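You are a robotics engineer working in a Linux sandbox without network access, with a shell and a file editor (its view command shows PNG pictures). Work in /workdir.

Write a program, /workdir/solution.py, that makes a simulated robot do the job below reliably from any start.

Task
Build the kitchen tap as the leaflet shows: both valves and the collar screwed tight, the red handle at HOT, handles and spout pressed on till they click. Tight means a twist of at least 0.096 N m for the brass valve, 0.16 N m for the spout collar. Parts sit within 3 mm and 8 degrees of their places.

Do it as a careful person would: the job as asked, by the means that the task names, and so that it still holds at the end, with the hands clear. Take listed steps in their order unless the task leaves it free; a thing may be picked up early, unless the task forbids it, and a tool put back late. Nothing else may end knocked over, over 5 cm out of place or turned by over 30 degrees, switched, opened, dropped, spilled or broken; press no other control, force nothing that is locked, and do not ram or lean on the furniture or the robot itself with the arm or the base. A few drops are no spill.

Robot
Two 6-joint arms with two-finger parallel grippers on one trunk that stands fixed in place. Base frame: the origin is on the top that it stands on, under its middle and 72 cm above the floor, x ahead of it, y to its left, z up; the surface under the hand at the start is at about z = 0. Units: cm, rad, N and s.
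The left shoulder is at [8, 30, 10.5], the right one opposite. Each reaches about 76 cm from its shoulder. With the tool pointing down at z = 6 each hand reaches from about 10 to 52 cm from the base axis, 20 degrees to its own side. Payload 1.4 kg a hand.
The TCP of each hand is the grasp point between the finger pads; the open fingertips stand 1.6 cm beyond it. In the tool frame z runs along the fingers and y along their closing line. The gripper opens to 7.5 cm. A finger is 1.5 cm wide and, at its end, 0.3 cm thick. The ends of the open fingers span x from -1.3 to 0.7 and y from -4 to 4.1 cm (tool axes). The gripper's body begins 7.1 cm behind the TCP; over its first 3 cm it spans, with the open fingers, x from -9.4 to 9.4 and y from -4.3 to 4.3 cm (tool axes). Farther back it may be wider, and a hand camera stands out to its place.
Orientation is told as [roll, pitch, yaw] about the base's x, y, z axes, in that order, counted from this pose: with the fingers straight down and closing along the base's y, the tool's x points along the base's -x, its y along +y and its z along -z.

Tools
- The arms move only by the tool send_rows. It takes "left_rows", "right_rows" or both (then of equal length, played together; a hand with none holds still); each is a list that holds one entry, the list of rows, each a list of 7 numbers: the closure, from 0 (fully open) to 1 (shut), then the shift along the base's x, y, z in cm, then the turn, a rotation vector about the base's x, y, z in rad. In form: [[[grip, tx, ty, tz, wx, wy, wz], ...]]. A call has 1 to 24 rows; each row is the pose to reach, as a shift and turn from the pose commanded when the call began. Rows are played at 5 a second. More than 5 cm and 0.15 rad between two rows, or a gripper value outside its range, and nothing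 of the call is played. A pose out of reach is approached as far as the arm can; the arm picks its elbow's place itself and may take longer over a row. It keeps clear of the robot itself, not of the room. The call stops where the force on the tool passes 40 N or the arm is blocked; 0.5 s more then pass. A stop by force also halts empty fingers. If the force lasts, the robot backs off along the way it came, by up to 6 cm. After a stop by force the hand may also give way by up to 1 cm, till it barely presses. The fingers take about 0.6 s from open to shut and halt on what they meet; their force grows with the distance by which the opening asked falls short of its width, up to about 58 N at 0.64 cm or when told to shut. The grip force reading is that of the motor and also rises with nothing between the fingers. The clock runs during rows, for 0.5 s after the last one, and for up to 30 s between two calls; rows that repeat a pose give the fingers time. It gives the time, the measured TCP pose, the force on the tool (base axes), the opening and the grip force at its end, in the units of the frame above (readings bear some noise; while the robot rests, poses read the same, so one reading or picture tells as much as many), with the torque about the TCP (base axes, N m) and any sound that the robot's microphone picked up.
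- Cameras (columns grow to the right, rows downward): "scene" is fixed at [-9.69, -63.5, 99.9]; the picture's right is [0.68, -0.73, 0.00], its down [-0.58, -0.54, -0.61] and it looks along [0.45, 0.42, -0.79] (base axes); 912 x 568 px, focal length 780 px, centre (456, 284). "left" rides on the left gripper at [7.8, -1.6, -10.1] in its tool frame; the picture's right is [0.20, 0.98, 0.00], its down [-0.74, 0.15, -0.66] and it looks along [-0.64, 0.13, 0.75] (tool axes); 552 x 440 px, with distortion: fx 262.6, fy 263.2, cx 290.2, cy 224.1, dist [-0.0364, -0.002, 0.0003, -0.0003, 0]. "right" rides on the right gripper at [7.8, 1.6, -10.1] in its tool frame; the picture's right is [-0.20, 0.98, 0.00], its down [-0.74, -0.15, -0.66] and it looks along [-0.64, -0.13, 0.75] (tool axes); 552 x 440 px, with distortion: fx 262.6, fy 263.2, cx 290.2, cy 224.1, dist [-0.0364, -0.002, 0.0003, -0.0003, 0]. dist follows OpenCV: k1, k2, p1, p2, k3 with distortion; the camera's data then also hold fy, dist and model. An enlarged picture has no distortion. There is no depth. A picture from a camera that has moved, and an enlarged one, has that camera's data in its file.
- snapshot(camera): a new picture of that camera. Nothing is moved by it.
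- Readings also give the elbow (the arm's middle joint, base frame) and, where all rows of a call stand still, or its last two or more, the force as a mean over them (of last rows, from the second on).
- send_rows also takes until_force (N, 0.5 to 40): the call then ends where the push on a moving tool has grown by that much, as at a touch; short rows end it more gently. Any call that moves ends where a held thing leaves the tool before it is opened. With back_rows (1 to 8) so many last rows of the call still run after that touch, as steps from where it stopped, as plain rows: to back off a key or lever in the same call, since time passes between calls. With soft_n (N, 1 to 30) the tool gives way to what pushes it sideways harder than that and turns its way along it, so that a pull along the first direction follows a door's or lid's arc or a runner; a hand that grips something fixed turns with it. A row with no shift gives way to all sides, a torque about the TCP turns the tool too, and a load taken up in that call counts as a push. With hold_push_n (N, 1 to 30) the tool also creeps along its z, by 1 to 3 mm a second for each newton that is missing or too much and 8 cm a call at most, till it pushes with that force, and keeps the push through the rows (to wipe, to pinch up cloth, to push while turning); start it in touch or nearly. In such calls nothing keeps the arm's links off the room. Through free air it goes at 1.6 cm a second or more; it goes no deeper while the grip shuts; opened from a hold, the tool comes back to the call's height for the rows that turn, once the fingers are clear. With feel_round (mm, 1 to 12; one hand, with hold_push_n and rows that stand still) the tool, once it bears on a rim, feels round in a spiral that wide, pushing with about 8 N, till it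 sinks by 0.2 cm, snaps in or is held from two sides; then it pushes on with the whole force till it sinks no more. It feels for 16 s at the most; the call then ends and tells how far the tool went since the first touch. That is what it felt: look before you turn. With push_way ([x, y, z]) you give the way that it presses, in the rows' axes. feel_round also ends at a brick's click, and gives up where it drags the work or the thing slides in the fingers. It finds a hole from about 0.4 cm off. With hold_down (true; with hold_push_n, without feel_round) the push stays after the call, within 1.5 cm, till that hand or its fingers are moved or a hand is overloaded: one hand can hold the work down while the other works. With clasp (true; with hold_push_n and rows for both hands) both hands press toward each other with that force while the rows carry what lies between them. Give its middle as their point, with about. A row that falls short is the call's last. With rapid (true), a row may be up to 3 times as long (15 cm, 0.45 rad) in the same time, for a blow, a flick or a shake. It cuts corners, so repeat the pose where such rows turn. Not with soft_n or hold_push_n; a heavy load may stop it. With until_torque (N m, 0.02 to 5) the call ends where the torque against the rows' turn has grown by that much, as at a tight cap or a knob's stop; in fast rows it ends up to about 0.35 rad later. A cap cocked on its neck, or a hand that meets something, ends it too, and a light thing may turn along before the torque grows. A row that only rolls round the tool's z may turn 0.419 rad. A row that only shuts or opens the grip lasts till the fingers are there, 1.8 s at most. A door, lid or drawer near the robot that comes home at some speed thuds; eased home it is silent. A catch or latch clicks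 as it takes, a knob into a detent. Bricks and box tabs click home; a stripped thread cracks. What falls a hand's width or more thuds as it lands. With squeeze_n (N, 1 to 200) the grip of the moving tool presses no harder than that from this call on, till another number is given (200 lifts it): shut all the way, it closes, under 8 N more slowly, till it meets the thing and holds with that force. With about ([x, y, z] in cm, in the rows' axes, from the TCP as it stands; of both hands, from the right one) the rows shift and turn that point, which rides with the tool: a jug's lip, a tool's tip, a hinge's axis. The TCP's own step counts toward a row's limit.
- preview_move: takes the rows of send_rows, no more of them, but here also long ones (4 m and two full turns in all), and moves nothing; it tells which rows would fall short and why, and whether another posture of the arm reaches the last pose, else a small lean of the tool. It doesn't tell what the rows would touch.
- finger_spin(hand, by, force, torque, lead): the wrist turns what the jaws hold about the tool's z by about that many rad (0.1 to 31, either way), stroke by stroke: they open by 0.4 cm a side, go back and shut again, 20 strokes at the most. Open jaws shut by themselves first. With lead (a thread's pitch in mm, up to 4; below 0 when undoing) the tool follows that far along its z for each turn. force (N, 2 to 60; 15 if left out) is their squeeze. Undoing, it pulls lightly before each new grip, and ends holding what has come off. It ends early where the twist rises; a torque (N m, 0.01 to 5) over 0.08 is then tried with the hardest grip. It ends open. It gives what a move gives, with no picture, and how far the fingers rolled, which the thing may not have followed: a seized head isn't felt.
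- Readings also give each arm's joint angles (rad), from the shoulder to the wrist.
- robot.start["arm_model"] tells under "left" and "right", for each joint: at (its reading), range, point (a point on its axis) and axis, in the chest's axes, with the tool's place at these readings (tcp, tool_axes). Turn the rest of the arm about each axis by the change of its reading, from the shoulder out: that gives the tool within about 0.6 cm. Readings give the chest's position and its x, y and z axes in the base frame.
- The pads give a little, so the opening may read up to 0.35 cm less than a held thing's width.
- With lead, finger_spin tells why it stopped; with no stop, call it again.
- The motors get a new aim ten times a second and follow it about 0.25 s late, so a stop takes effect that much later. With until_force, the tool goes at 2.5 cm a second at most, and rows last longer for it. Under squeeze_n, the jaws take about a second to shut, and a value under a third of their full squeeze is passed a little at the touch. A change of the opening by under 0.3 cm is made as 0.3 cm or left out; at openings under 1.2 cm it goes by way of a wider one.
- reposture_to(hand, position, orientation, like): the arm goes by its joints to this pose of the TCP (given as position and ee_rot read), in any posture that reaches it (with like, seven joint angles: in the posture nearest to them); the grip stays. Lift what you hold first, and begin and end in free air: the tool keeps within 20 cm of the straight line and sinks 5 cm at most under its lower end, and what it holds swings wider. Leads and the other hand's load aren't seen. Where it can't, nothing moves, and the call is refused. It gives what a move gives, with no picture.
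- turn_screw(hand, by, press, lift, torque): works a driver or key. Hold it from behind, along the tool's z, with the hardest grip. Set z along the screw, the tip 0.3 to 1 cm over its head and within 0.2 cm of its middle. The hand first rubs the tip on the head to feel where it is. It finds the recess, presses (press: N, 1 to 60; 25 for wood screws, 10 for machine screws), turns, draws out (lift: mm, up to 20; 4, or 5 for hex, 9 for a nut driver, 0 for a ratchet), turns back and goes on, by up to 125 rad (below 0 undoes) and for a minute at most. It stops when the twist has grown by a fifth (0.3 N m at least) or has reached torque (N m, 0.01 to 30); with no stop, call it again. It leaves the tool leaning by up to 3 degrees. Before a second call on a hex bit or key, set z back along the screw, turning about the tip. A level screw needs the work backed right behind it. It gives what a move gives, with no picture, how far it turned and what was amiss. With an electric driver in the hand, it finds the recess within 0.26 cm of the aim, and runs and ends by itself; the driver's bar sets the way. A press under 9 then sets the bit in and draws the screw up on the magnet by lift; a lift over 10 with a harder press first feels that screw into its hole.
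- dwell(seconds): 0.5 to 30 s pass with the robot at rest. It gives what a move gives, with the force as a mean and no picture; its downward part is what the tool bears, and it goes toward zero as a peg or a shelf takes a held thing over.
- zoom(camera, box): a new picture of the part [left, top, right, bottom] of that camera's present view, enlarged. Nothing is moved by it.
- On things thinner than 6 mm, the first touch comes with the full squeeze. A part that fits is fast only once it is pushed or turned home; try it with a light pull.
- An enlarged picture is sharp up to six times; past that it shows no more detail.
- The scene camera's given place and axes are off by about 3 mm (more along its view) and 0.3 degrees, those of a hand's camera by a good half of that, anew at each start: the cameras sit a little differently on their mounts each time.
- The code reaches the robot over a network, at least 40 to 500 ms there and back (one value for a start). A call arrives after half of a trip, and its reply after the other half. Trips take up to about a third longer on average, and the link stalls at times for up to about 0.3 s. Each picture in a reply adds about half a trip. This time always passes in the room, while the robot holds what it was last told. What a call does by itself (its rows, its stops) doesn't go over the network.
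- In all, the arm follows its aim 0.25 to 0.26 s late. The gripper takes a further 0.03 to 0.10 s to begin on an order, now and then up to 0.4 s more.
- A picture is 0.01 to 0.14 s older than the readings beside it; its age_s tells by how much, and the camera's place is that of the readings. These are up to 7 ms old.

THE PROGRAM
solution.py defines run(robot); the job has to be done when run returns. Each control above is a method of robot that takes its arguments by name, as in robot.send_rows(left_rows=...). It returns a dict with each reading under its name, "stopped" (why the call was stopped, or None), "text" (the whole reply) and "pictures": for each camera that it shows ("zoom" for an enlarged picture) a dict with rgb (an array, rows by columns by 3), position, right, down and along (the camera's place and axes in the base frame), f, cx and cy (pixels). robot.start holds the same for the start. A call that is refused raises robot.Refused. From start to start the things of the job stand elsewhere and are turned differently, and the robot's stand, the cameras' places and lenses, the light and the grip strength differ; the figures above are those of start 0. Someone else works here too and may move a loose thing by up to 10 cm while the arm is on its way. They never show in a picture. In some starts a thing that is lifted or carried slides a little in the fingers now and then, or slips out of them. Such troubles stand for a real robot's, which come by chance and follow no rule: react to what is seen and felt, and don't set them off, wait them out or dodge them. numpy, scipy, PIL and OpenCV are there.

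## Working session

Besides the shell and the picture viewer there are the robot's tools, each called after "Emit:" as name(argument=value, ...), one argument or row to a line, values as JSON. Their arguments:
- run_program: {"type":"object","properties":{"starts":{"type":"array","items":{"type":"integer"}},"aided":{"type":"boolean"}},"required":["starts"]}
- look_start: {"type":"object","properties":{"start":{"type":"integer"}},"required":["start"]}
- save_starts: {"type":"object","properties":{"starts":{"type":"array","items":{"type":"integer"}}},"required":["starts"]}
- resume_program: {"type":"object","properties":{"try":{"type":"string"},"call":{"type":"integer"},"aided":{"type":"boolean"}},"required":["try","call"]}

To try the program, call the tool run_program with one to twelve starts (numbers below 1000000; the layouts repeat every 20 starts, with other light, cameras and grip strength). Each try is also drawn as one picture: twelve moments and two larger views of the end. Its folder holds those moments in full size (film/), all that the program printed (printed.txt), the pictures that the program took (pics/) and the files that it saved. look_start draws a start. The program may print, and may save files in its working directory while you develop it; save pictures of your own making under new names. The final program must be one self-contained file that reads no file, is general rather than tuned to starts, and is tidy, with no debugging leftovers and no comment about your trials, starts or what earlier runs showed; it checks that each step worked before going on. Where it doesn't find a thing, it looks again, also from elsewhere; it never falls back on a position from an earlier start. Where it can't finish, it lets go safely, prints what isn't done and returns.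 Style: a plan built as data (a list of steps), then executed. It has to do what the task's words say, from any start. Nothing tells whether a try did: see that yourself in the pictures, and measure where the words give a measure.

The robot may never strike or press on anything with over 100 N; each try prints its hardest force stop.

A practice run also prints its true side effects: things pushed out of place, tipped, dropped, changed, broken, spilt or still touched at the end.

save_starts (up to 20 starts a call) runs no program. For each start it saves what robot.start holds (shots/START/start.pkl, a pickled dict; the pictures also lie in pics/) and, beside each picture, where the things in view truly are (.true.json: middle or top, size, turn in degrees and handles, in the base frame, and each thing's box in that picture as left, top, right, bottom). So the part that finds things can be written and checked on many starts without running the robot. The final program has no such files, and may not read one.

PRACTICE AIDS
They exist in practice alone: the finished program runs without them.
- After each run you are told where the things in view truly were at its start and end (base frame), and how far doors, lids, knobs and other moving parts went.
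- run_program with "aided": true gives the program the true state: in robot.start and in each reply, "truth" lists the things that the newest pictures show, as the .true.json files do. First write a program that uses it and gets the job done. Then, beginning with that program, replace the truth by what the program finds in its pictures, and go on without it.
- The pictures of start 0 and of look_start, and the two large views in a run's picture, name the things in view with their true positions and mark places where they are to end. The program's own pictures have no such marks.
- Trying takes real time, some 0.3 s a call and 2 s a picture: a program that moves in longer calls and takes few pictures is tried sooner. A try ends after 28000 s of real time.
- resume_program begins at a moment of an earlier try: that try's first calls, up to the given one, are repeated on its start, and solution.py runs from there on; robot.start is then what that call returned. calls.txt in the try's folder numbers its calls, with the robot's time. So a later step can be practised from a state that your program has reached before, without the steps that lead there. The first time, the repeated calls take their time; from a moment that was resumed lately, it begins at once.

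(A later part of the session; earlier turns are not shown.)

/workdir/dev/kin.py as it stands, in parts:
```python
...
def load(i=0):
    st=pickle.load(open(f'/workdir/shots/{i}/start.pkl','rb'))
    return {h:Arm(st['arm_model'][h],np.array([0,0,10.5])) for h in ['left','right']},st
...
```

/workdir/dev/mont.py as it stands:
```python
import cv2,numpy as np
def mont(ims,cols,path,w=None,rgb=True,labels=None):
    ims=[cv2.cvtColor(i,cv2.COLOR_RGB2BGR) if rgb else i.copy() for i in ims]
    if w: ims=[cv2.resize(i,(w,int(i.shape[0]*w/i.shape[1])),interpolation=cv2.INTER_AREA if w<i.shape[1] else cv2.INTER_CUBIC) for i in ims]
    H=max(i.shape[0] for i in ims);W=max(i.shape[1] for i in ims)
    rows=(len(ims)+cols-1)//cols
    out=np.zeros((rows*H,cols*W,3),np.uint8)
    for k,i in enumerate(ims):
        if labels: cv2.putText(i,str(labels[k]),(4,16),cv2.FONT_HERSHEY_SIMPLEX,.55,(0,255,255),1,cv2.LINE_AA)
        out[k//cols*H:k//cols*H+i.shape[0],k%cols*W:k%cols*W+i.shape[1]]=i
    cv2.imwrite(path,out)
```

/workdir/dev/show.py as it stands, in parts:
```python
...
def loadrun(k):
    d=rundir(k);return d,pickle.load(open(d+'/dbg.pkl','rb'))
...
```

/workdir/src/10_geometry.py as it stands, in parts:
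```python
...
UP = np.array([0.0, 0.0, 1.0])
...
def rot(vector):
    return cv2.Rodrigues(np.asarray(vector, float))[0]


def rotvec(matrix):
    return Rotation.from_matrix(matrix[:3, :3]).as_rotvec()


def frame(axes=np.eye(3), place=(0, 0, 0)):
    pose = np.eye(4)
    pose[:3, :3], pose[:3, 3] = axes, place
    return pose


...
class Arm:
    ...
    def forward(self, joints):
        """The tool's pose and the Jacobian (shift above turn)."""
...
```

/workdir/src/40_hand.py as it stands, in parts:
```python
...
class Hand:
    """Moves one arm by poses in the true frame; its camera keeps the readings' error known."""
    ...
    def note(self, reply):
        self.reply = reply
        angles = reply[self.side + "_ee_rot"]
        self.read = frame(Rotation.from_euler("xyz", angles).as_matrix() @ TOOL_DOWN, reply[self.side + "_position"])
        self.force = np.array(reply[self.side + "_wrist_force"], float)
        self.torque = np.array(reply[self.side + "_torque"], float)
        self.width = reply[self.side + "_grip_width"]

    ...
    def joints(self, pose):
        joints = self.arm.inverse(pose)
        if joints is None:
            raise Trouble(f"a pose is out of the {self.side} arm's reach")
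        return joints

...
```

```bash
cd /workdir && cat dev/hooks.py dev/show.py body.py && cat runs/007_start5/printed.txt
```

```text
# ================= development hooks (not part of the final program)
import pickle, time
np.set_printoptions(precision=2, suppress=True, linewidth=200)
DBG = dict(fits=[], calls=0, log=[], robot=None, last=None, verbose=False)
def shape_name(s):
    return 'tap' if s is TAP else next((k for k, v in SHAPES.items() if v is s), 'other')
class Spy:
    def __init__(s, robot): s._r = robot; s.start = robot.start; s.Refused = robot.Refused
    def __getattr__(s, name):
        f = getattr(s._r, name)
        def call(**kw):
            r = f(**kw); DBG['calls'] += 1; DBG['last'] = r
            for p in r.get('pictures', {}).values(): p['call'] = DBG['calls']
            DBG['log'].append((DBG['calls'], name, kw, {k: v for k, v in r.items() if k not in ('pictures',)}))
            if name != 'zoom':
                extra = [l for l in r['text'].split('\n') if not l.startswith(('time_s', 'left_', 'right_', 'chest', 'left joints', 'right joints'))]
                if extra or r.get('stopped'): print(f"   [{DBG['calls']}] {name}:", r.get('stopped'), extra)
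            return r
        return call
_vinit = View.__init__
def _vi(self, picture, *a, **k):
    _vinit(self, picture, *a, **k); self.call = picture.get('call')
View.__init__ = _vi
_fit = fit
def fit(views, shape, guess, turn_spread, shift_spread, pivot=None, others=(), starts=None):
    pose, score = _fit(views, shape, guess, turn_spread, shift_spread, pivot, others, starts)
    DBG['fits'].append(dict(views=[dict(call=v.call, f=v.focal, c=v.centre, camera=v.camera, tool=v.tool, width=v.width) for v in views],
        shape=shape_name(shape), guess=guess, turn=turn_spread, shift=shift_spread, pivot=pivot, others=[(shape_name(s), p) for s, p in others], starts=starts, pose=pose, score=score))
    if DBG['verbose']:
        m = shape.middle
        print(f"   fit#{len(DBG['fits'])-1} [{views[0].call}] {shape_name(shape)} {score:.2f} d={carry(pose,m)-carry(guess,m)} rot={rotvec(pose@inv(guess))/DEG}")
    return pose, score
def dump():
    pickle.dump(dict(fits=DBG['fits'], log=DBG['log']), open('dbg.pkl', 'wb'))
def truth(name):
    return [(t['centre'], t.get('yaw'), t.get('tilt')) for t in DBG['last'].get('truth', {}).get('things', []) if name in t['name']] if isinstance(DBG['last'].get('truth'), dict) else [(t['centre'], t.get('yaw'), t.get('tilt')) for t in DBG['last'].get('truth', []) if name in t['name']]
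import sys,glob,pickle,json,os
sys.path.insert(0,'/workdir/dev')
from mont import mont
for f in sorted(glob.glob('/workdir/src/*.py')): exec(open(f).read())
np.set_printoptions(precision=2,suppress=True,linewidth=200)
def rundir(k): return sorted(glob.glob(f'/workdir/runs/{k}*'))[-1] if k!='last' else sorted(glob.glob('/workdir/runs/*/dbg.pkl'))[-1][:-8]
def shp(n): return TAP if n=='tap' else SHAPES.get(n)
def loadrun(k):
    d=rundir(k);return d,pickle.load(open(d+'/dbg.pkl','rb'))
def offset(d,D):
    if 'off' not in D:
        z=[c for c,n,_,_ in D['log'] if n=='zoom'];fs=sorted(glob.glob(d+'/pics/*_zoom.png'),key=lambda s:int(os.path.basename(s).split('_')[0]))
        D['off']=dict(zip(z,fs[-len(z):]))
    return D['off']
def rgbof(d,D,c): return cv2.cvtColor(cv2.imread(offset(d,D)[c]),cv2.COLOR_BGR2RGB)
def viewof(d,D,v):
    w=View(dict(rgb=rgbof(d,D,v['call']),f=v['f'],cx=v['c'][0]+.5,cy=v['c'][1]+.5),v['camera'],v['tool'],v['width']);w.call=v['call'];return w
def overlay(v,items,k=1.0,im=None):
    im=cv2.resize(v.rgb,None,fx=k,fy=k,interpolation=cv2.INTER_CUBIC) if im is None else im
    for (s,p,o),col in zip(items,[(0,255,0),(255,0,255),(0,255,255),(255,255,0)]*9):
        for u in v.outline(s,p,o)[1]: cv2.circle(im,tuple(np.round(((u+.5)*k-.5)*16).astype(int)),9,col,-1,cv2.LINE_AA,4)
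    return im
def pic(d,D,c,k=1.0,ov=True):
    im=cv2.resize(rgbof(d,D,c),None,fx=k,fy=k,interpolation=cv2.INTER_CUBIC);n=0
    for f in D['fits']:
        for v in f['views']:
            if v['call']==c and shp(f['shape']) and ov:
                w=viewof(d,D,v)
                for u in w.outline(shp(f['shape']),f['pose'],[(shp(a),b) for a,b in f['others']])[1]: cv2.circle(im,tuple(np.round(((u+.5)*k-.5)*16).astype(int)),9,(0,255,0) if f['shape']=='tap' else (255,0,255),-1,cv2.LINE_AA,4)
    return im
if __name__=='__main__':
    d,D=loadrun(sys.argv[1]);a=[x for x in sys.argv[2:] if x[0].isdigit()];o=dict(x.split('=') for x in sys.argv[2:] if '=' in x)
    cs=[int(x) for x in a] or sorted(offset(d,D))
    mont([pic(d,D,c,float(o.get('k',1)),o.get('ov','1')=='1') for c in cs],int(o.get('cols',3)),'/workdir/tmp/a.png',labels=cs)
TAPPOSE=upright(37,-4,0)
def fix(h,views,others=(),t=3*DEG,s=.5):
    pose,score=fit(views,TAP,TAPPOSE,t,s,pivot=h.pose[:3,3],others=others); h.correct(TAPPOSE@inv(pose),views); return score
def st(h,tag):
    print(f"[{DBG['calls']}] {tag} pose {h.pose[:3,3]} aim-read {h.aim[:3,3]-h.read[:3,3]} dq {1000*(h.joints(h.aim)-h.joints(h.read))//1} F {h.force} T {h.torque} w {h.width}")
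def run(robot):
    robot=Spy(robot); DBG['verbose']=True
    try: go(robot)
    finally: dump()
def go(robot):
    L=Hand(robot,'left'); V=SHAPES['valve']
    print(L.find_fingers(),L.mount_error)
    R=tool_axes(-30*DEG,15*DEG)
    L.glide(frame(R,[42.8,13,10.5]),width=4.5)
    v=L.look(WIDE); fix(L,[v])
    v=L.look((200,70,400,230)); part,s=fit([v],V,upright(42.8,13,1.2),1.5*DEG,.5); print(part[:3,3],part[:3,2],yaw_of(part)/DEG)
    R=tool_axes(0*DEG,15*DEG)
    g=frame(R,part[:3,3]+[0,0,2.5]-R@[0,0,TIP]+[0,0,.15])
    L.glide(raised(g,4)); v=L.look(); fix(L,[v],t=1.5*DEG,s=.3)
    L.glide(g,pace=1); st(L,'down'); c=DBG['calls']; print(L.settle(g),DBG['calls']-c); st(L,'settled')
    v=L.look(CLOSE); part,s=fit([v],V,part,1.5*DEG,.2); print(part[:3,3],part[:3,2])
    L.grip(25); st(L,'grip')
    v=L.look(CLOSE); part,s=fit([v],V,part,1.5*DEG,.2); L.hold=inv(L.pose)@part; print(part[:3,3],part[:3,2],truth('valve'))
    L.glide(raised(L.pose,2.2),pace=.5); L.glide(raised(L.pose,7.5)); st(L,'lift')
    v=L.look(CLOSE); part,s=fit([v],V,L.pose@L.hold,2*DEG,.2); L.hold=inv(L.pose)@part; print(part[:3,3],part[:3,2],truth('brass'))
    goal=upright(37,4.5,BOSS+.5,-10*DEG)
    L.glide(raised(goal,1)@inv(L.hold))
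    for i in range(4):
        v=L.look(); fix(L,[v],[(V,L.pose@L.hold)],t=(2 if i==0 else 1)*DEG,s=.3)
        part=L.pose@L.hold; print('part',part[:3,3],part[:3,2],truth('brass'))
        c=DBG['calls']; ok=L.settle(goal@inv(L.hold),L.hold[:3,3]); print('settle',ok,DBG['calls']-c,(L.pose@L.hold)[:3,3],L.lead*1000)
    v=L.look(CLOSE); part,s=fit([v],V,L.pose@L.hold,2*DEG,.2)
    for i in range(1,11):
        aims,_=L.aims_along([raised(goal,-.3*i)@inv(L.hold)],.15); L.send(aims+aims[-1:]); st(L,f'lower {i} {(L.pose@L.hold)[:3,3]}')
        if L.force[2]>12: break
    v=L.look(); fix(L,[v],[(V,L.pose@L.hold)],t=1*DEG,s=.3);print((L.pose@L.hold)[:3,3],truth('brass'))
    v=L.look(CLOSE); part,s=fit([v],V,L.pose@L.hold,2*DEG,.2)
   fit#0 [1] other 0.66 d=[ 0.04 -0.24  0.04] rot=[ 0.01 -0.64 -0.08]
True [0.06 0.24 0.04]
   fit#1 [3] tap 0.61 d=[-0.44 -0.13 -0.65] rot=[ 2.43 -1.23 -0.51]
   fit#2 [4] valve 0.60 d=[ 0.54  0.04 -0.17] rot=[-1.74 -3.18 -0.27]
[43.51 12.95  1.04] [-0.06  0.03  1.  ] -0.32100438720740776
   fit#3 [6] tap 0.73 d=[ 0.5  -0.03  0.36] rot=[-0.23 -0.58  0.27]
[7] down pose [43.04 12.95  5.25] aim-read [ 0.1   0.22 -0.44] dq [-5. 10.  2. -5.  4.  3.] F [-0.8  0.5  1.2] T [ 0.    0.06 -0.01] w 4.48
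True 7
[14] settled pose [43.12 12.96  5.24] aim-read [ 0.15  0.01 -0.03] dq [ -4.   9. -14.   8.  -8.  -8.] F [-1.5 -0.1 -0.7] T [ 0.02 -0.02  0.02] w 4.48
   fit#4 [15] valve 0.54 d=[-0.42  0.12 -0.22] rot=[ 2.49 -2.06  0.02]
[43.21 13.2   0.83] [-0.09 -0.01  1.  ]
[16] grip pose [43.29 12.93  5.43] aim-read [-0.02  0.04 -0.22] dq [-3.  5. -1.  0. -4. -2.] F [ 0.7 -0.6  1.7] T [0.01 0.07 0.03] w 1.68
   fit#5 [17] valve 0.43 d=[-0.22 -0.12 -0.  ] rot=[ 2.16 -0.23  0.52]
[43.01 13.2   0.83] [-0.1  -0.05  0.99] [([24.0, -26.8, 2.1], -90.0, 0), ([35.5, 13.0, 3.9], -90.0, 0), ([42.6, 12.9, 4.0], -77.0, 4)]
[19] lift pose [43.2  13.01 14.84] aim-read [ 0.15 -0.08  0.02] dq [ -2.   9. -15.   5.  -4.  -1.] F [-3.   0.8 -3.5] T [ 0.   -0.05 -0.02] w 1.64
   fit#6 [20] valve 0.42 d=[-0.02 -0.   -0.02] rot=[-0.58 -0.81  0.92]
[42.93 13.26 10.24] [-0.1  -0.04  0.99] [([35.5, 13.0, 3.9], -90.0, 0), ([42.5, 12.9, 13.4], -75.0, 4)]
   fit#7 [22] tap 0.65 d=[-0.63  0.01 -0.19] rot=[-1.57  0.14 -1.16]
part [37.51  4.44 11.34] [-0.   -0.02  1.  ] [([35.5, 13.0, 3.9], -90.0, 0), ([37.0, 4.4, 14.0], -86.0, 3)]
settle False 9 [36.94  4.59  9.91] [[ -2.37 -16.42   4.18  -4.68  -4.88  -4.56]
 [ -0.61   4.07   4.18  -2.61   0.79   2.18]]
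   fit#8 [32] tap 0.65 d=[ 0.11  0.06 -0.09] rot=[0.18 0.02 0.1 ]
part [36.83  4.6   9.91] [ 0. -0.  1.] [([35.5, 13.0, 3.9], -90.0, 0), ([36.3, 4.6, 12.6], -87.0, 3)]
settle False 9 [36.91  4.54 10.04] [[ -3.57 -15.77  -1.34  -1.08 -11.63  -8.19]
 [ -0.61   4.07   4.18   7.29   4.36   2.18]]
   fit#9 [42] tap 0.66 d=[0.05 0.02 0.09] rot=[-0.11  0.    0.13]
part [36.88  4.56  9.95] [-0.  0.  1.] [([35.5, 13.0, 3.9], -90.0, 0), ([36.4, 4.6, 12.6], -87.0, 3)]
settle False 9 [37.    4.55  9.81] [[ -3.57 -15.77  -2.02   3.16  -7.82  -8.19]
 [ -0.61   5.49   4.18   3.99  -3.01   2.18]]
   fit#10 [52] tap 0.64 d=[ 0.02  0.03 -0.04] rot=[ 0.05 -0.02  0.03]
part [37.    4.57  9.84] [ 0. -0.  1.] [([35.5, 13.0, 3.9], -90.0, 0), ([36.5, 4.6, 12.5], -87.0, 3)]
settle True 2 [36.97  4.52  9.85] [[ -3.57 -15.77  -2.02   0.1  -11.14  -8.19]
 [ -0.61   5.49   4.18   3.99  -1.46   2.18]]
   fit#11 [55] valve 0.44 d=[ 0.01 -0.   -0.02] rot=[-0.18 -0.73  6.07]
[56] lower 1 [36.86  4.41  9.63] pose [37.57  4.26 14.15] aim-read [-0.09  0.03  0.49] dq [ -2. -16.   5.  -3.  -6.   4.] F [ 2.9 -2.3  0.7] T [0.01 0.   0.  ] w 1.64
[57] lower 2 [37.02  4.45  9.44] pose [37.72  4.31 13.96] aim-read [-0.06  0.2   0.37] dq [ -2. -20.  14.  -7.   3.   3.] F [ 2.9 -2.9  0.3] T [ 0.03  0.   -0.02] w 1.64
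[58] lower 3 [37.04  4.4   9.15] pose [37.73  4.24 13.68] aim-read [-0.15  0.17  0.35] dq [ -3. -21.  18.  -8.  -2.   2.] F [ 2.4 -2.2  0.6] T [0.01 0.07 0.02] w 1.64
[59] lower 4 [37.06  4.5   8.73] pose [37.75  4.35 13.25] aim-read [-0.09  0.15  0.48] dq [ -2. -17.   6.  -1.  -1.   0.] F [ 5.2 -4.5  1.7] T [ 0.04  0.   -0.04] w 1.64
   [60] send_rows: stopped in row 4 (left hand): the held thing left the tool; the commanded pose is now the measured one ['stopped in row 4 (left hand): the held thing left the tool; the commanded pose is now the measured one']
[60] lower 5 [37.63  3.82  8.46] pose [38.23  3.77 13.  ] aim-read [0. 0. 0.] dq [0. 0. 0. 0. 0. 0.] F [-0.6  0.3 -0.3] T [-0.04 -0.04  0.03] w 0.0
[61] lower 6 [37.55  4.02  8.45] pose [38.13  3.97 12.99] aim-read [-0.61  0.5   0.14] dq [ 0. -7.  3. 28.  3.  4.] F [ 2.5 -2.3 -0.4] T [ 0.   -0.03 -0.01] w 0.0
[62] lower 7 [37.58  3.97  8.22] pose [38.16  3.92 12.76] aim-read [-0.61  0.52 -0.75] dq [ 0. 11. 10. 24.  3.  2.] F [ 1.1 -2.2  2.1] T [0.05 0.   0.01] w 0.0
[63] lower 8 [37.66  3.92  7.73] pose [38.24  3.87 12.27] aim-read [-0.69  0.57 -0.56] dq [ 0.  9.  6. 31.  2.  2.] F [-0.3 -1.2  0.4] T [ 0.01 -0.04  0.04] w 0.0
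[64] lower 9 [37.68  3.89  7.68] pose [38.25  3.85 12.22] aim-read [-0.7   0.59 -0.81] dq [ 0. 10. 14. 25.  3.  0.] F [ 3.2 -2.4  3.6] T [ 0.06 -0.04  0.01] w 0.0
[65] lower 10 [37.68  3.89  7.65] pose [38.24  3.86 12.2 ] aim-read [-0.68  0.63 -1.09] dq [ 0. 14. 19. 21.  4. -4.] F [ 1.2 -1.2  4.3] T [ 0.01 -0.05 -0.01] w 0.0
   fit#12 [66] tap 0.61 d=[-0.07 -0.01 -0.1 ] rot=[0.3  0.16 0.21]
[37.79  3.94  7.69] [([35.5, 13.0, 3.9], -90.0, 0), ([36.4, 4.5, 10.8], -93.0, 0)]
   fit#13 [67] valve 0.60 d=[-0.77  0.44  0.52] rot=[ 1.74 -2.5   7.72]
```

```bash
cd /workdir && python3 dev/show.py 007 15 17 20 55 66 67 k=1 cols=3
```

```text
(no output)
```

View /workdir/tmp/a.png

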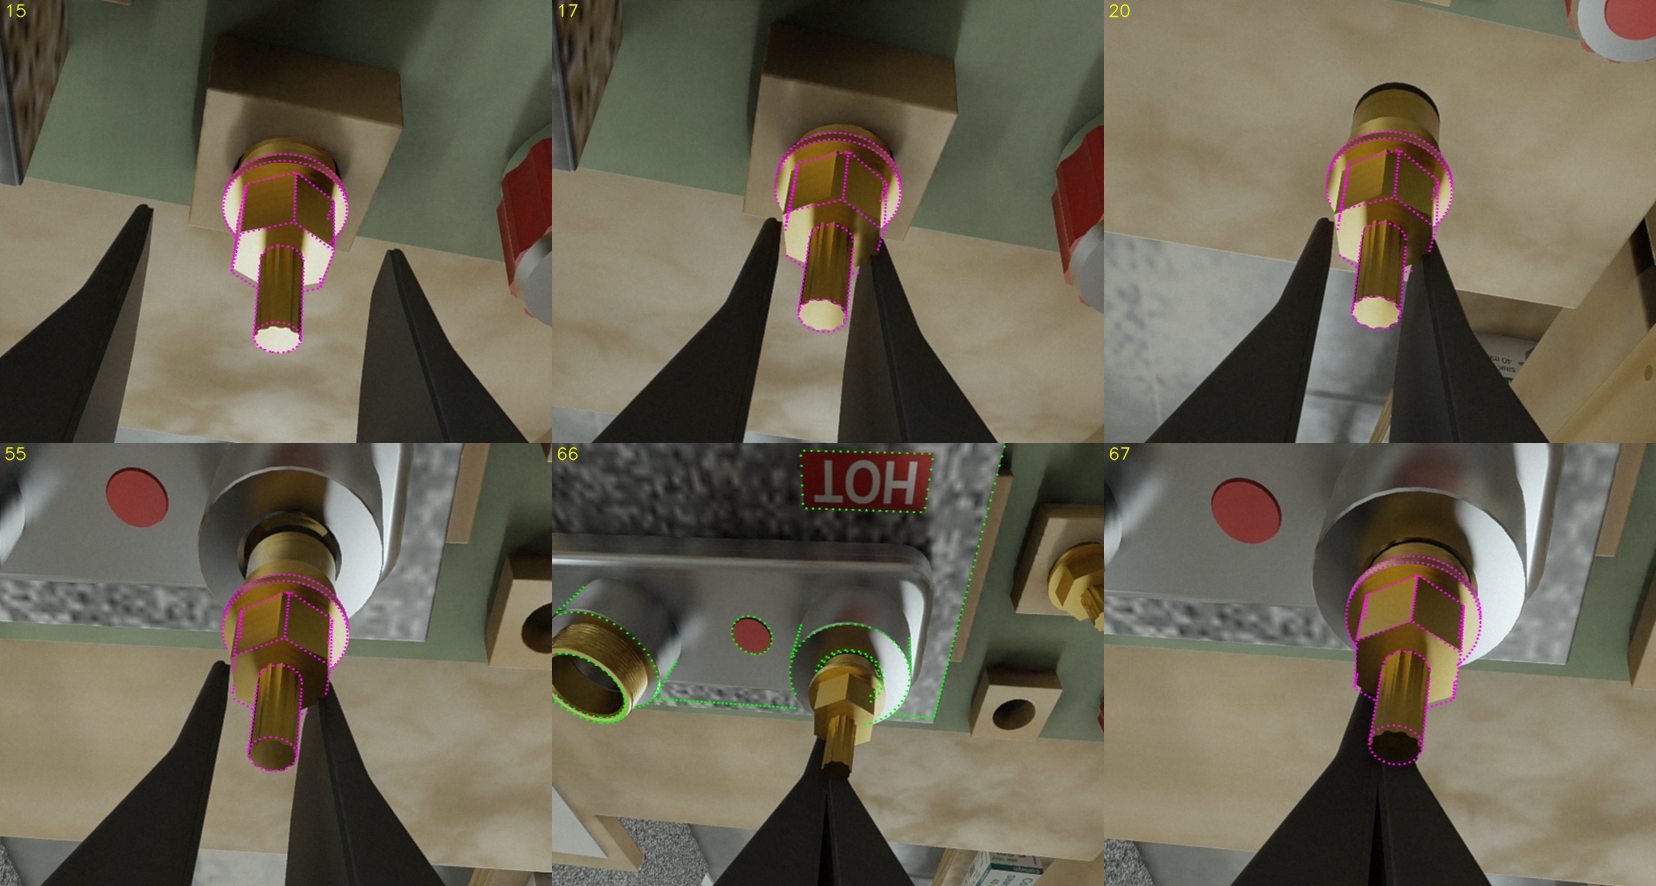

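```bash
cd /workdir && cat runs/007_start5/calls.txt | sed -n '1,5p;58,70p' | cut -c1-200; ls runs/007_start5; cat > tmp/j.py <<'E'
import sys; sys.path.insert(0,'/workdir/dev')
from show import *
d,D=loadrun('007')
S=pickle.load(open('/workdir/shots/5/start.pkl','rb'))
class Rb: start=S
H=Hand(Rb,'left')
print(H.arm.limits.T, H.arm.points, H.arm.axes)
aim=H.aim.copy(); q0=None
for c,n,kw,r in D['log']:
    if n!='send_rows': continue
    row=np.array(kw['left_rows'][0][-1]); aim=frame(rot(row[4:])@aim[:3,:3],aim[:3,3]+row[1:4])
    H.note(r); qa=H.joints(aim); q=H.joints(H.read)
    if c==22 or q0 is None or c==21: q0=q.copy()
    if c==23: q0=q.copy()
    if 23<=c<=54: print(c,len(kw['left_rows'][0]),'aim',np.round((qa-q0)*1000).astype(int),'q',np.round((q-q0)*1000,1),'t',r['time_s'])
E
python3 tmp/j.py
```

```text
1 0.1 s zoom
2 2.5 s send_rows
3 2.6 s zoom
4 2.9 s zoom
5 4.8 s send_rows
58 58.9 s send_rows
59 60.6 s send_rows
60 63.3 s send_rows
61 65.3 s send_rows
62 67.3 s send_rows
63 69.6 s send_rows
64 71.8 s send_rows
65 74.2 s send_rows
66 74.4 s zoom
67 74.7 s zoom
calls.txt
dbg.pkl
film
film.png
pics
printed.txt
solution.py
[[-2.58 -1.54  0.03 -1.54  0.03 -2.06]
 [ 3.02  2.06  3.05  1.54  3.11  2.06]] [[ 5.98 30.01  6.41]
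 [ 7.98 29.99 10.5 ]
 [19.37 29.9  34.32]
 [44.5  29.7  36.54]
 [48.32 29.67 29.08]
 [44.31 29.68 25.62]] [[ 0.    0.   -1.  ]
 [ 0.01  1.    0.  ]
 [ 0.01  1.    0.  ]
 [ 0.01  1.    0.  ]
 [ 1.   -0.01 -0.02]
 [ 0.02  0.01  1.  ]]
23 2 aim [ -4 -15   2  -1 -11  -7] q [0. 0. 0. 0. 0. 0.] t 24.8
24 2 aim [ -5 -16 -20  -1 -15  -7] q [ -1.2  -0.7 -18.   -0.6  -8.   -3.6] t 25.8
25 2 aim [ -5 -16   0  -1   2   2] q [ -2.4  -1.5 -15.4   3.4  -0.5  -2.4] t 26.8
26 2 aim [  1 -16  13  -2 -11   4] q [ 2.1 -3.9 12.8 -4.4 -6.8 -0.5] t 27.8
27 2 aim [-4 10 -5  9 -2  4] q [-2.   5.4 -4.9 14.4 -6.1  0.1] t 28.9
28 2 aim [ -2 -17  -3   2   0   4] q [-1.   4.5 -6.1 10.3 -2.8  1.7] t 29.9
29 2 aim [ -2 -23   1  -9  -9  -8] q [-0.1 -6.3 -0.9 -6.3 -2.9 -3.1] t 30.9
30 2 aim [ -2   4  -3   2 -11   4] q [-0.1 -0.4 -6.8  6.6 -6.   1.9] t 31.9
31 2 aim [-2  4 -3  0  1  4] q [-0.  -0.2 -4.9  4.9 -0.2  3.9] t 32.9
33 2 aim [-2  4 -3 -9  3  4] q [ 0.   0.5 -3.9 -3.8  1.4  5.4] t 34.3
34 2 aim [-2  4 -3 -3  5  4] q [-1.2  0.4 -3.8 -3.9  1.3  5.1] t 35.4
35 2 aim [-2  4 -3  1  5  4] q [ -0.9   6.8 -10.7   8.2   2.1   4.4] t 36.4
36 2 aim [-2  4 -3  0  5  4] q [ -0.9   6.7 -10.1   7.7   2.1   4.4] t 37.4
37 2 aim [-2  4 -3 -4  5  4] q [-0.2  4.1 -2.5 -2.7  2.7  5.6] t 38.4
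38 2 aim [ -4 -13  -3   1  -7  -5] q [-0.6  4.1 -4.   0.4  1.1  1.4] t 39.5
39 2 aim [ -6 -16  -6   2 -10  -6] q [-2.3 -0.1 -5.1 -1.  -1.2  1.2] t 40.5
40 2 aim [ -6 -16  -6   3 -11  -6] q [-2.3 -0.1 -5.1 -1.  -1.2  1.2] t 41.5
41 2 aim [ -6 -16  -6   5 -12  -6] q [-1.2 -5.8  0.9 -1.3 -1.   2.3] t 42.5
43 2 aim [ -6 -16  -6  -9   4  -6] q [-2.6 -6.6 -0.2 -8.4  1.   1.1] t 43.9
44 2 aim [ -7   7 -11  11 -15  -6] q [-3.8  1.3 -8.8 12.4 -6.  -1.4] t 45.0
45 2 aim [ -7   7 -11   1   0  -6] q [-4.   3.  -9.8  5.  -4.  -2.1] t 46.0
46 2 aim [ -7   7 -11   0   0  -6] q [-4.4  3.1 -9.9  5.  -4.  -2.4] t 47.0
47 2 aim [ -7   7 -11  -3 -14  -6] q [-3.9  1.8 -7.4 -0.2 -7.6 -2.2] t 48.0
48 2 aim [ -7   7 -11   0  -1  -6] q [ -4.8   4.4 -10.4   4.7  -2.9  -0.9] t 49.0
49 2 aim [ -7   7 -11   1 -12  -6] q [-4.6  3.  -6.8 -2.3 -6.1 -1. ] t 50.0
50 2 aim [ -7   7 -11   4  -3  -6] q [-4.1  3.1 -6.4  0.1  0.  -2.3] t 51.1
51 2 aim [ -7   7 -11   4 -11  -6] q [-4.5  3.6 -7.2  2.3 -2.8 -0.6] t 52.1
53 2 aim [ -7   7 -11   4 -14  -6] q [-3.6  3.1 -6.4  1.9 -3.  -1.7] t 53.5
54 2 aim [ -7   7 -11   3  -5  -6] q [-4.   3.2 -6.5  1.9 -3.  -2. ] t 54.5
```

```bash
cd /workdir && cat > tmp/j.py <<'E'
import sys; sys.path.insert(0,'/workdir/dev')
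from show import *
d,D=loadrun('007')
S=pickle.load(open('/workdir/shots/5/start.pkl','rb'))
class Rb: start=S
H=Hand(Rb,'left')
print([k for k in D['log'][1][3]], S['arm_model']['left']['at'])
aim=H.aim.copy(); q0=None
for c,n,kw,r in D['log']:
    if n!='send_rows': continue
    row=np.array(kw['left_rows'][0][-1]); aim=frame(rot(row[4:])@aim[:3,:3],aim[:3,3]+row[1:4])
    H.note(r); qa=H.joints(aim); q=H.joints(H.read); qr=np.delete(r['left_joint angles'],2)
    if c<=23: q0=qr.copy()
    P=H.arm.forward(qr)[0]
    if 23<=c<=54: print(c,'aim',np.round((qa-q0)*1000).astype(int),'qread',np.round((qr-q0)*1000).astype(int),'fk-read',(P[:3,3]-H.read[:3,3])*10,np.round(rotvec(P[:3,:3]@H.read[:3,:3].T)*1000))
E
python3 tmp/j.py
```

```text
['stopped', 'text', 'time_s', 'left_position', 'left_ee_rot', 'left_wrist_force', 'left_torque', 'left_grip_width', 'left_gripper_force', 'left_joint angles', 'left_elbow', 'right_position', 'right_ee_rot', 'right_wrist_force', 'right_torque', 'right_grip_width', 'right_gripper_force', 'right_joint angles', 'right_elbow', "left joints allow a turn about the tool's z of", 'chest position', 'chest axes', 'truth'] [0.00803, 0.44611, 0.0, 1.27653, 1.43606, 1.56364, 0.00873]
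23 aim [ -4 -12   0   0 -10  -7] qread [0 0 0 0 0 0] fk-read [-0.45  0.06  0.22] [-1.  0. -1.]
24 aim [ -5 -14 -23   0 -14  -7] qread [ -2   0 -19   0  -6  -4] fk-read [0.02 0.53 0.2 ] [ 1. -1. -0.]
25 aim [ -5 -14  -3   0   3   3] qread [ -2   0 -17   3   1  -2] fk-read [-0.04 -0.17  0.02] [-0. -1. -1.]
26 aim [  1 -14  10  -1 -11   5] qread [ 2 -2 10 -4 -7  0] fk-read [-0.06 -0.28  0.2 ] [-2. -0. -1.]
27 aim [-5 13 -8 10 -1  5] qread [-4  7 -7 15 -6  0] fk-read [0.3  0.51 0.11] [-1.  0.  1.]
28 aim [ -2 -14  -6   3   1   5] qread [ 0  7 -9 12  0  3] fk-read [-0.26 -0.06 -0.06] [ 2. -1. -0.]
29 aim [ -2 -20  -2  -8  -8  -7] qread [ 0 -3 -5 -2 -2 -2] fk-read [-0.53  0.18 -0.06] [ 2.  2. -0.]
30 aim [ -2   6  -6   3 -10   5] qread [ 0  0 -7  6 -6  3] fk-read [-0.35 -0.15  0.1 ] [-1. -0. -0.]
31 aim [-2  6 -6  1  1  5] qread [ 0  2 -7  6  1  5] fk-read [-0.17  0.03 -0.13] [1. 0. 0.]
33 aim [-2  6 -6 -8  4  5] qread [ 0  4 -7 -2  3  7] fk-read [-0.08  0.05 -0.4 ] [2. 1. 1.]
34 aim [-2  6 -6 -2  6  5] qread [-2  4 -7 -2  3  7] fk-read [ 0.14  0.28 -0.4 ] [2. 1. 2.]
35 aim [-2  6 -6  2  6  5] qread [ -2   9 -12   8   3   7] fk-read [ 0.2   0.19 -0.32] [-0.  0.  3.]
36 aim [-2  6 -6  1  6  5] qread [ -2   9 -12   8   3   7] fk-read [ 0.2   0.19 -0.22] [-0.  0.  3.]
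37 aim [-2  6 -6 -3  6  5] qread [ 0  7 -7  0  3  7] fk-read [-0.27 -0.22  0.23] [-0.  1.  0.]
38 aim [ -5 -11  -6   2  -6  -4] qread [-2  7 -7  1  1  3] fk-read [ 0.28  0.06 -0.15] [-1.  1.  2.]
39 aim [ -6 -13  -9   3  -9  -5] qread [-2  0 -5 -2  0  3] fk-read [-0.26 -0.12  0.17] [-1. -1.  0.]
40 aim [ -6 -13  -9   4 -10  -5] qread [-4  0 -5 -2  0  3] fk-read [0.26 0.51 0.17] [-1. -1.  2.]
41 aim [ -6 -13  -9   6 -11  -5] qread [-2 -5  2 -2  0  3] fk-read [-0.14  0.4  -0.34] [0. 0. 0.]
43 aim [ -6 -13  -9  -8   5  -5] qread [-4 -5 -2 -7  1  1] fk-read [-0.05  0.45  0.06] [-0.  1.  0.]
44 aim [ -8   9 -14  12 -14  -5] qread [-4  2 -9 12 -6  0] fk-read [-0.29 -0.05  0.02] [-1.  0.  0.]
45 aim [ -8   9 -14   3   0  -5] qread [-4  4 -9  3 -2  0] fk-read [ 0.03 -0.02 -0.38] [ 0. -1.  1.]
46 aim [ -8   9 -14   1   0  -5] qread [-4  4 -9  3 -2  0] fk-read [-0.07 -0.12 -0.38] [ 0. -1.  1.]
47 aim [ -8   9 -14  -2 -13  -5] qread [-4  4 -9  1 -7  0] fk-read [-0.31  0.02 -0.23] [0. 1. 1.]
48 aim [ -8   9 -14   1   0  -5] qread [ -5   5 -10   3  -2   0] fk-read [-0.04 -0.05 -0.12] [-1. -1. -0.]
49 aim [ -8   9 -14   2 -11  -5] qread [-5  4 -7 -2 -6  0] fk-read [-0.36  0.14 -0.12] [-0.  1.  0.]
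50 aim [ -8   9 -14   5  -2  -5] qread [-4  4 -7  0  1  0] fk-read [-0.28 -0.05  0.  ] [-0. -0.  1.]
51 aim [ -8   9 -14   5 -10  -5] qread [ -5   7 -12   5  -2   0] fk-read [0.03 0.08 0.1 ] [ 0.  1. -0.]
53 aim [ -8   9 -14   5 -13  -5] qread [ -4   7 -12   5  -2   0] fk-read [ 0.07 -0.04  0.1 ] [0. 1. 1.]
54 aim [ -8   9 -14   4  -4  -5] qread [ -4   7 -12   5   0   0] fk-read [0.18 0.12 0.08] [ 2. -1.  1.]
```

```bash
cd /workdir && cat > tmp/j.py <<'E'
import sys; sys.path.insert(0,'/workdir/dev')
from show import *
d,D=loadrun('007')
S=pickle.load(open('/workdir/shots/5/start.pkl','rb'))
class Rb: start=S
H=Hand(Rb,'left')
aim=H.aim.copy(); q0=None
Rz=rot(UP*np.radians(40))
for c,n,kw,r in D['log']:
    if n!='send_rows': continue
    row=np.array(kw['left_rows'][0][-1]); aim=frame(rot(row[4:])@aim[:3,:3],aim[:3,3]+row[1:4])
    p=H.read.copy(); H.note(r)
    f=lambda v: ' '.join(f'{x:5.1f}' for x in v)
    if 24<=c<=54: print(c,'daim',f(Rz@row[1:4]*10),'|',f(Rz@row[4:]*1000),' dread',f(Rz@(H.read[:3,3]-p[:3,3])*10),'|',f(Rz@rotvec(H.read[:3,:3]@p[:3,:3].T)*1000),' off',f(Rz@(aim[:3,3]-H.read[:3,3])*10))
print(D['log'][30][3]['text'])
E
python3 tmp/j.py
```

```text
24 daim   4.0  -0.2   6.3 |  -3.3 -24.2  -0.0  dread   3.4  -0.6   4.8 |  -6.6 -19.2  -3.8  off  -0.2   0.4   6.7
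25 daim  -3.5   2.4  -5.2 |  14.2  20.1  12.3  dread  -1.5   1.6  -0.4 |   6.9   5.9   3.7  off  -2.2   1.2   1.9
26 daim  -2.1  -4.9  -3.0 | -13.9  11.5  -6.5  dread  -3.3  -3.0  -6.0 |  -7.1  17.7  -3.6  off  -1.0  -0.7   4.9
27 daim   1.5   4.0  -6.0 |   8.8  20.7   7.3  dread  -0.9   1.7   0.8 |   0.2  10.3   4.8  off   1.4   1.6  -2.0
28 daim   0.3  -0.8   9.9 |   3.0 -32.4  -2.5  dread   1.2   0.1   0.6 |   3.3  -6.2   1.0  off   0.5   0.7   7.4
29 daim   1.6  -1.0   1.5 |  -6.2 -12.8 -13.1  dread   2.5  -0.1   2.9 |   1.4 -21.8  -5.6  off  -0.5  -0.2   6.0
30 daim  -0.6  -0.8  -9.3 |  -5.2  33.0  11.2  dread  -1.7  -0.8  -0.8 |  -4.3  12.4   4.4  off   0.6  -0.3  -2.5
31 daim   0.4   1.9  -0.1 |  11.3  -1.3   1.9  dread   0.1   0.8  -0.6 |   5.3   0.5   2.9  off   0.9   0.8  -2.1
33 daim   2.2   0.5   0.0 |   2.6  -8.8   0.4  dread   2.0   0.3  -0.5 |   1.5  -7.1   1.6  off   1.0   1.0  -1.5
34 daim  -1.3   0.3  -0.0 |   2.0   5.5   0.4  dread  -0.0   0.5   0.0 |  -0.0   0.0   1.0  off  -0.3   0.8  -1.6
35 daim  -1.0  -0.0  -0.0 |  -0.1   4.2   0.0  dread  -1.4  -0.0  -0.8 |   0.5  11.6  -0.9  off   0.1   0.8  -0.8
36 daim   0.3   0.0   0.0 |   0.0  -1.3   0.0  dread   0.0   0.0  -0.1 |   0.0   0.0   0.0  off   0.4   0.8  -0.7
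37 daim   0.9   0.0   0.0 |   0.1  -3.6   0.0  dread   1.1  -0.2  -0.9 |   0.6  -5.3   0.6  off   0.2   1.0   0.2
38 daim  -1.8  -0.5   6.7 |  -9.6 -12.9  -7.8  dread  -0.6   0.0   0.4 |  -0.9   1.8  -4.0  off  -1.0   0.4   6.5
39 daim   0.2   0.1   1.8 |  -2.5  -4.7  -0.5  dread   0.4   0.3   1.9 |  -2.0  -6.7   1.1  off  -1.3   0.3   6.5
40 daim  -0.3  -0.1   0.0 |  -0.9   1.0  -0.2  dread   0.0   0.0   0.0 |   0.0   0.0   0.0  off  -1.5   0.1   6.5
41 daim  -0.5  -0.3   0.0 |  -1.5   2.1  -0.3  dread  -1.3  -0.5   0.7 |   0.0   0.0   0.0  off  -0.8   0.4   5.8
43 daim   3.4   2.9  -0.0 |  16.6 -13.8   3.2  dread   1.9   1.0   0.6 |   2.5  -8.9   0.6  off   0.8   2.2   5.1
44 daim  -3.0  -2.7  -7.6 | -20.5  37.4  -2.0  dread  -3.2  -0.7  -0.9 |  -7.2  19.9  -2.5  off   1.0   0.2  -1.5
45 daim   2.1   2.5  -0.1 |  14.6  -8.5   2.4  dread   2.0   0.5  -0.4 |   2.4  -6.7  -0.2  off   1.1   2.2  -1.3
46 daim   0.4   0.0   0.0 |   0.1  -1.8   0.0  dread   0.0   0.1   0.0 |   0.0   0.0   0.0  off   1.5   2.0  -1.3
47 daim   0.7  -2.2   0.1 | -13.2  -3.3  -2.4  dread   0.8  -0.8  -0.1 |  -3.4  -4.1  -0.9  off   1.5   0.6  -1.0
48 daim  -0.9   2.2  -0.1 |  13.0   3.9   2.3  dread  -0.5   1.1  -0.3 |   4.3   4.5   3.1  off   1.1   1.7  -0.9
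49 daim  -0.1  -1.9   0.1 | -11.2   0.1  -2.0  dread   1.0  -0.6  -0.3 |  -2.9  -5.0  -0.9  off   0.0   0.3  -0.4
50 daim  -0.8   1.5  -0.1 |   8.8   3.6   1.5  dread  -0.7   0.8  -0.2 |   6.1   3.2  -0.7  off  -0.1   1.0  -0.3
51 daim   0.0  -1.3   0.1 |  -7.5  -0.3  -1.3  dread  -0.3  -0.4   0.0 |  -3.1   1.7   1.6  off   0.3   0.1  -0.3
53 daim  -0.0  -0.5   0.0 |  -2.9   0.1  -0.5  dread  -0.1  -0.3   0.0 |  -0.0   0.0  -2.0  off   0.3  -0.0  -0.2
54 daim   0.3   1.4  -0.1 |   8.3  -0.9   1.4  dread   0.0   0.1   0.0 |   0.0   0.0   0.0  off   0.6   1.2  -0.3
time_s: 32.9
left_position: [37.26, 4.3, 14.58]
left_ee_rot: [-0.023, -0.178, -0.211]
left_wrist_force: [0.5, -0.2, 0.0]
left_torque: [-0.03, 0.01, 0.0]
left_grip_width: 1.64
left_gripper_force: 22.4
left_joint angles: [0.665, 0.55, 0.0, 1.021, 1.401, 1.628, 0.447]
left_elbow: [18.4, 20.29, 33.0]
right_position: [39.92, -29.57, 12.75]
right_ee_rot: [0.005, 0.017, 0.0]
right_wrist_force: [0.2, -0.1, 0.9]
right_torque: [-0.02, -0.02, 0.01]
right_grip_width: 7.52
right_gripper_force: 0.0
right_joint angles: [0.009, 0.456, 0.0, 1.257, 1.447, 1.566, 0.009]
right_elbow: [19.59, -29.9, 34.21]
left joints allow a turn about the tool's z of: [2.618, -1.571]
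chest position: [-0.02, 0.01, 10.5]
chest axes: [[1.0, 0.0, 0.0], [0.0, 1.0, 0.0], [0.0, 0.0, 1.0]]
```

```bash
cd /workdir && cat > tmp/j.py <<'E'
import sys; sys.path.insert(0,'/workdir/dev')
from show import *
d,D=loadrun('007')
S=pickle.load(open('/workdir/shots/5/start.pkl','rb'))
class Rb: start=S
H=Hand(Rb,'left')
aim=H.aim.copy(); X=[];Y=[]
for c,n,kw,r in D['log']:
    if n!='send_rows': continue
    row=np.array(kw['left_rows'][0][-1]); aim=frame(rot(row[4:])@aim[:3,:3],aim[:3,3]+row[1:4])
    H.note(r)
    if r['stopped']: aim=H.read.copy(); continue
    q=H.joints(H.read); J=H.arm.forward(q)[1]
    tau=J.T@np.r_[H.force/100,H.torque]
    X.append(H.joints(aim)-q);Y.append(tau)
    if c>30: print(c,np.round(X[-1]*1000).astype(int),tau)
X=np.array(X);Y=np.array(Y)
for k in range(6):
    p=np.polyfit(X[:,k],Y[:,k],1);print(k,p,np.std(Y[:,k]-np.polyval(p,X[:,k])),np.std(Y[:,k]))
E
python3 tmp/j.py
```

```text
31 [-2  4  2 -5  1  0] [-0.07  0.01 -0.11 -0.14 -0.    0.01]
33 [-2  3  1 -5  2 -1] [-0.09  0.07 -0.09 -0.18  0.01  0.01]
34 [ 0  3  1  1  4 -1] [ 0.02  0.32  0.18 -0.   -0.    0.02]
35 [-1 -3  8 -7  3  0] [-0.02 -0.11 -0.04  0.04 -0.    0.01]
36 [-1 -3  7 -8  3  0] [ 0.08  0.11 -0.01 -0.1  -0.03 -0.03]
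37 [-1  0  0 -1  2 -2] [ 0.01 -0.31 -0.46 -0.29 -0.07  0.01]
38 [ -4 -17   1   0  -8  -6] [-0.18  0.06 -0.39 -0.51  0.09  0.05]
39 [ -4 -16  -1   3  -9  -7] [ 0.17  0.11 -0.69 -0.88 -0.05  0.13]
40 [ -4 -16  -1   4  -9  -7] [-0.08  0.3  -0.64 -0.97  0.05  0.11]
41 [ -5 -10  -7   6 -11  -8] [-0.1  -0.4  -1.06 -0.92  0.01  0.06]
43 [-3 -9 -6 -1  3 -7] [-0.21  0.58  0.35 -0.03  0.07 -0.  ]
44 [-4  5 -2 -2 -9 -5] [ 0.47  0.55  1.34  1.14 -0.13 -0.05]
45 [-3  4 -1 -4  3 -4] [ 0.01 -0.01  0.13  0.17  0.   -0.02]
46 [-3  4 -1 -5  4 -4] [ 0.07  0.37  0.65  0.5  -0.03 -0.04]
47 [-4  5 -3 -3 -6 -4] [-0.43 -0.04  0.26  0.35  0.18 -0.07]
48 [-3  2  0 -4  2 -5] [ 0.23  0.62  0.9   0.56 -0.09 -0.01]
49 [-3  4 -4  3 -6 -5] [ 0.32  0.09 -0.09 -0.16 -0.12  0.04]
50 [-3  4 -4  4 -3 -4] [-0.08 -0.1  -0.08 -0.03  0.01  0.02]
51 [-3  3 -4  2 -8 -6] [ 0.17 -0.1  -0.07  0.   -0.04 -0.01]
53 [ -4   4  -4   2 -11  -4] [-0.01  0.33  0.27  0.06  0.01 -0.01]
54 [-3  4 -4  1 -2 -4] [ 0.13  0.53  0.96  0.72 -0.03 -0.04]
56 [ -2 -16   5  -2  -5   4] [-0.03 -0.12 -0.86 -0.9   0.    0.07]
57 [ -2 -19  15  -7   3   3] [ 0.19  0.05 -0.83 -0.98 -0.06  0.07]
58 [ -2 -21  18  -8  -2   2] [ 0.05 -0.06 -0.71 -0.73 -0.07  0.09]
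59 [ -2 -17   6   0   0   0] [ 0.12 -0.44 -1.76 -1.66 -0.04  0.1 ]
61 [ 1 -7  4 29  4  5] [ 0.09  0.22 -0.6  -0.85 -0.02  0.06]
62 [ 0 12 11 24  3  2] [ 0.41 -0.74 -0.97 -0.53 -0.15  0.09]
63 [ 0 10  6 32  3  2] [ 0.42 -0.17 -0.23 -0.15 -0.15  0.09]
64 [ 0 11 15 25  3  1] [-0.08 -1.34 -1.78 -1.01  0.05  0.07]
65 [ 0 15 20 21  5 -3] [ 0.08 -1.69 -1.52 -0.5  -0.04  0.03]
0 [-8.13  0.05] 0.2178640392400904 0.21848716522926467
1 [-5.95  0.03] 0.4886520602842523 0.4927674033690238
2 [-54.2   -0.09] 0.5930946034443212 0.738167328068839
3 [-11.41  -0.14] 0.5804487077208369 0.5905509782093111
4 [ 0.11 -0.02] 0.08420619875295396 0.08420805311722328
5 [-0.61  0.02] 0.051404372877069164 0.05146251625405734
```

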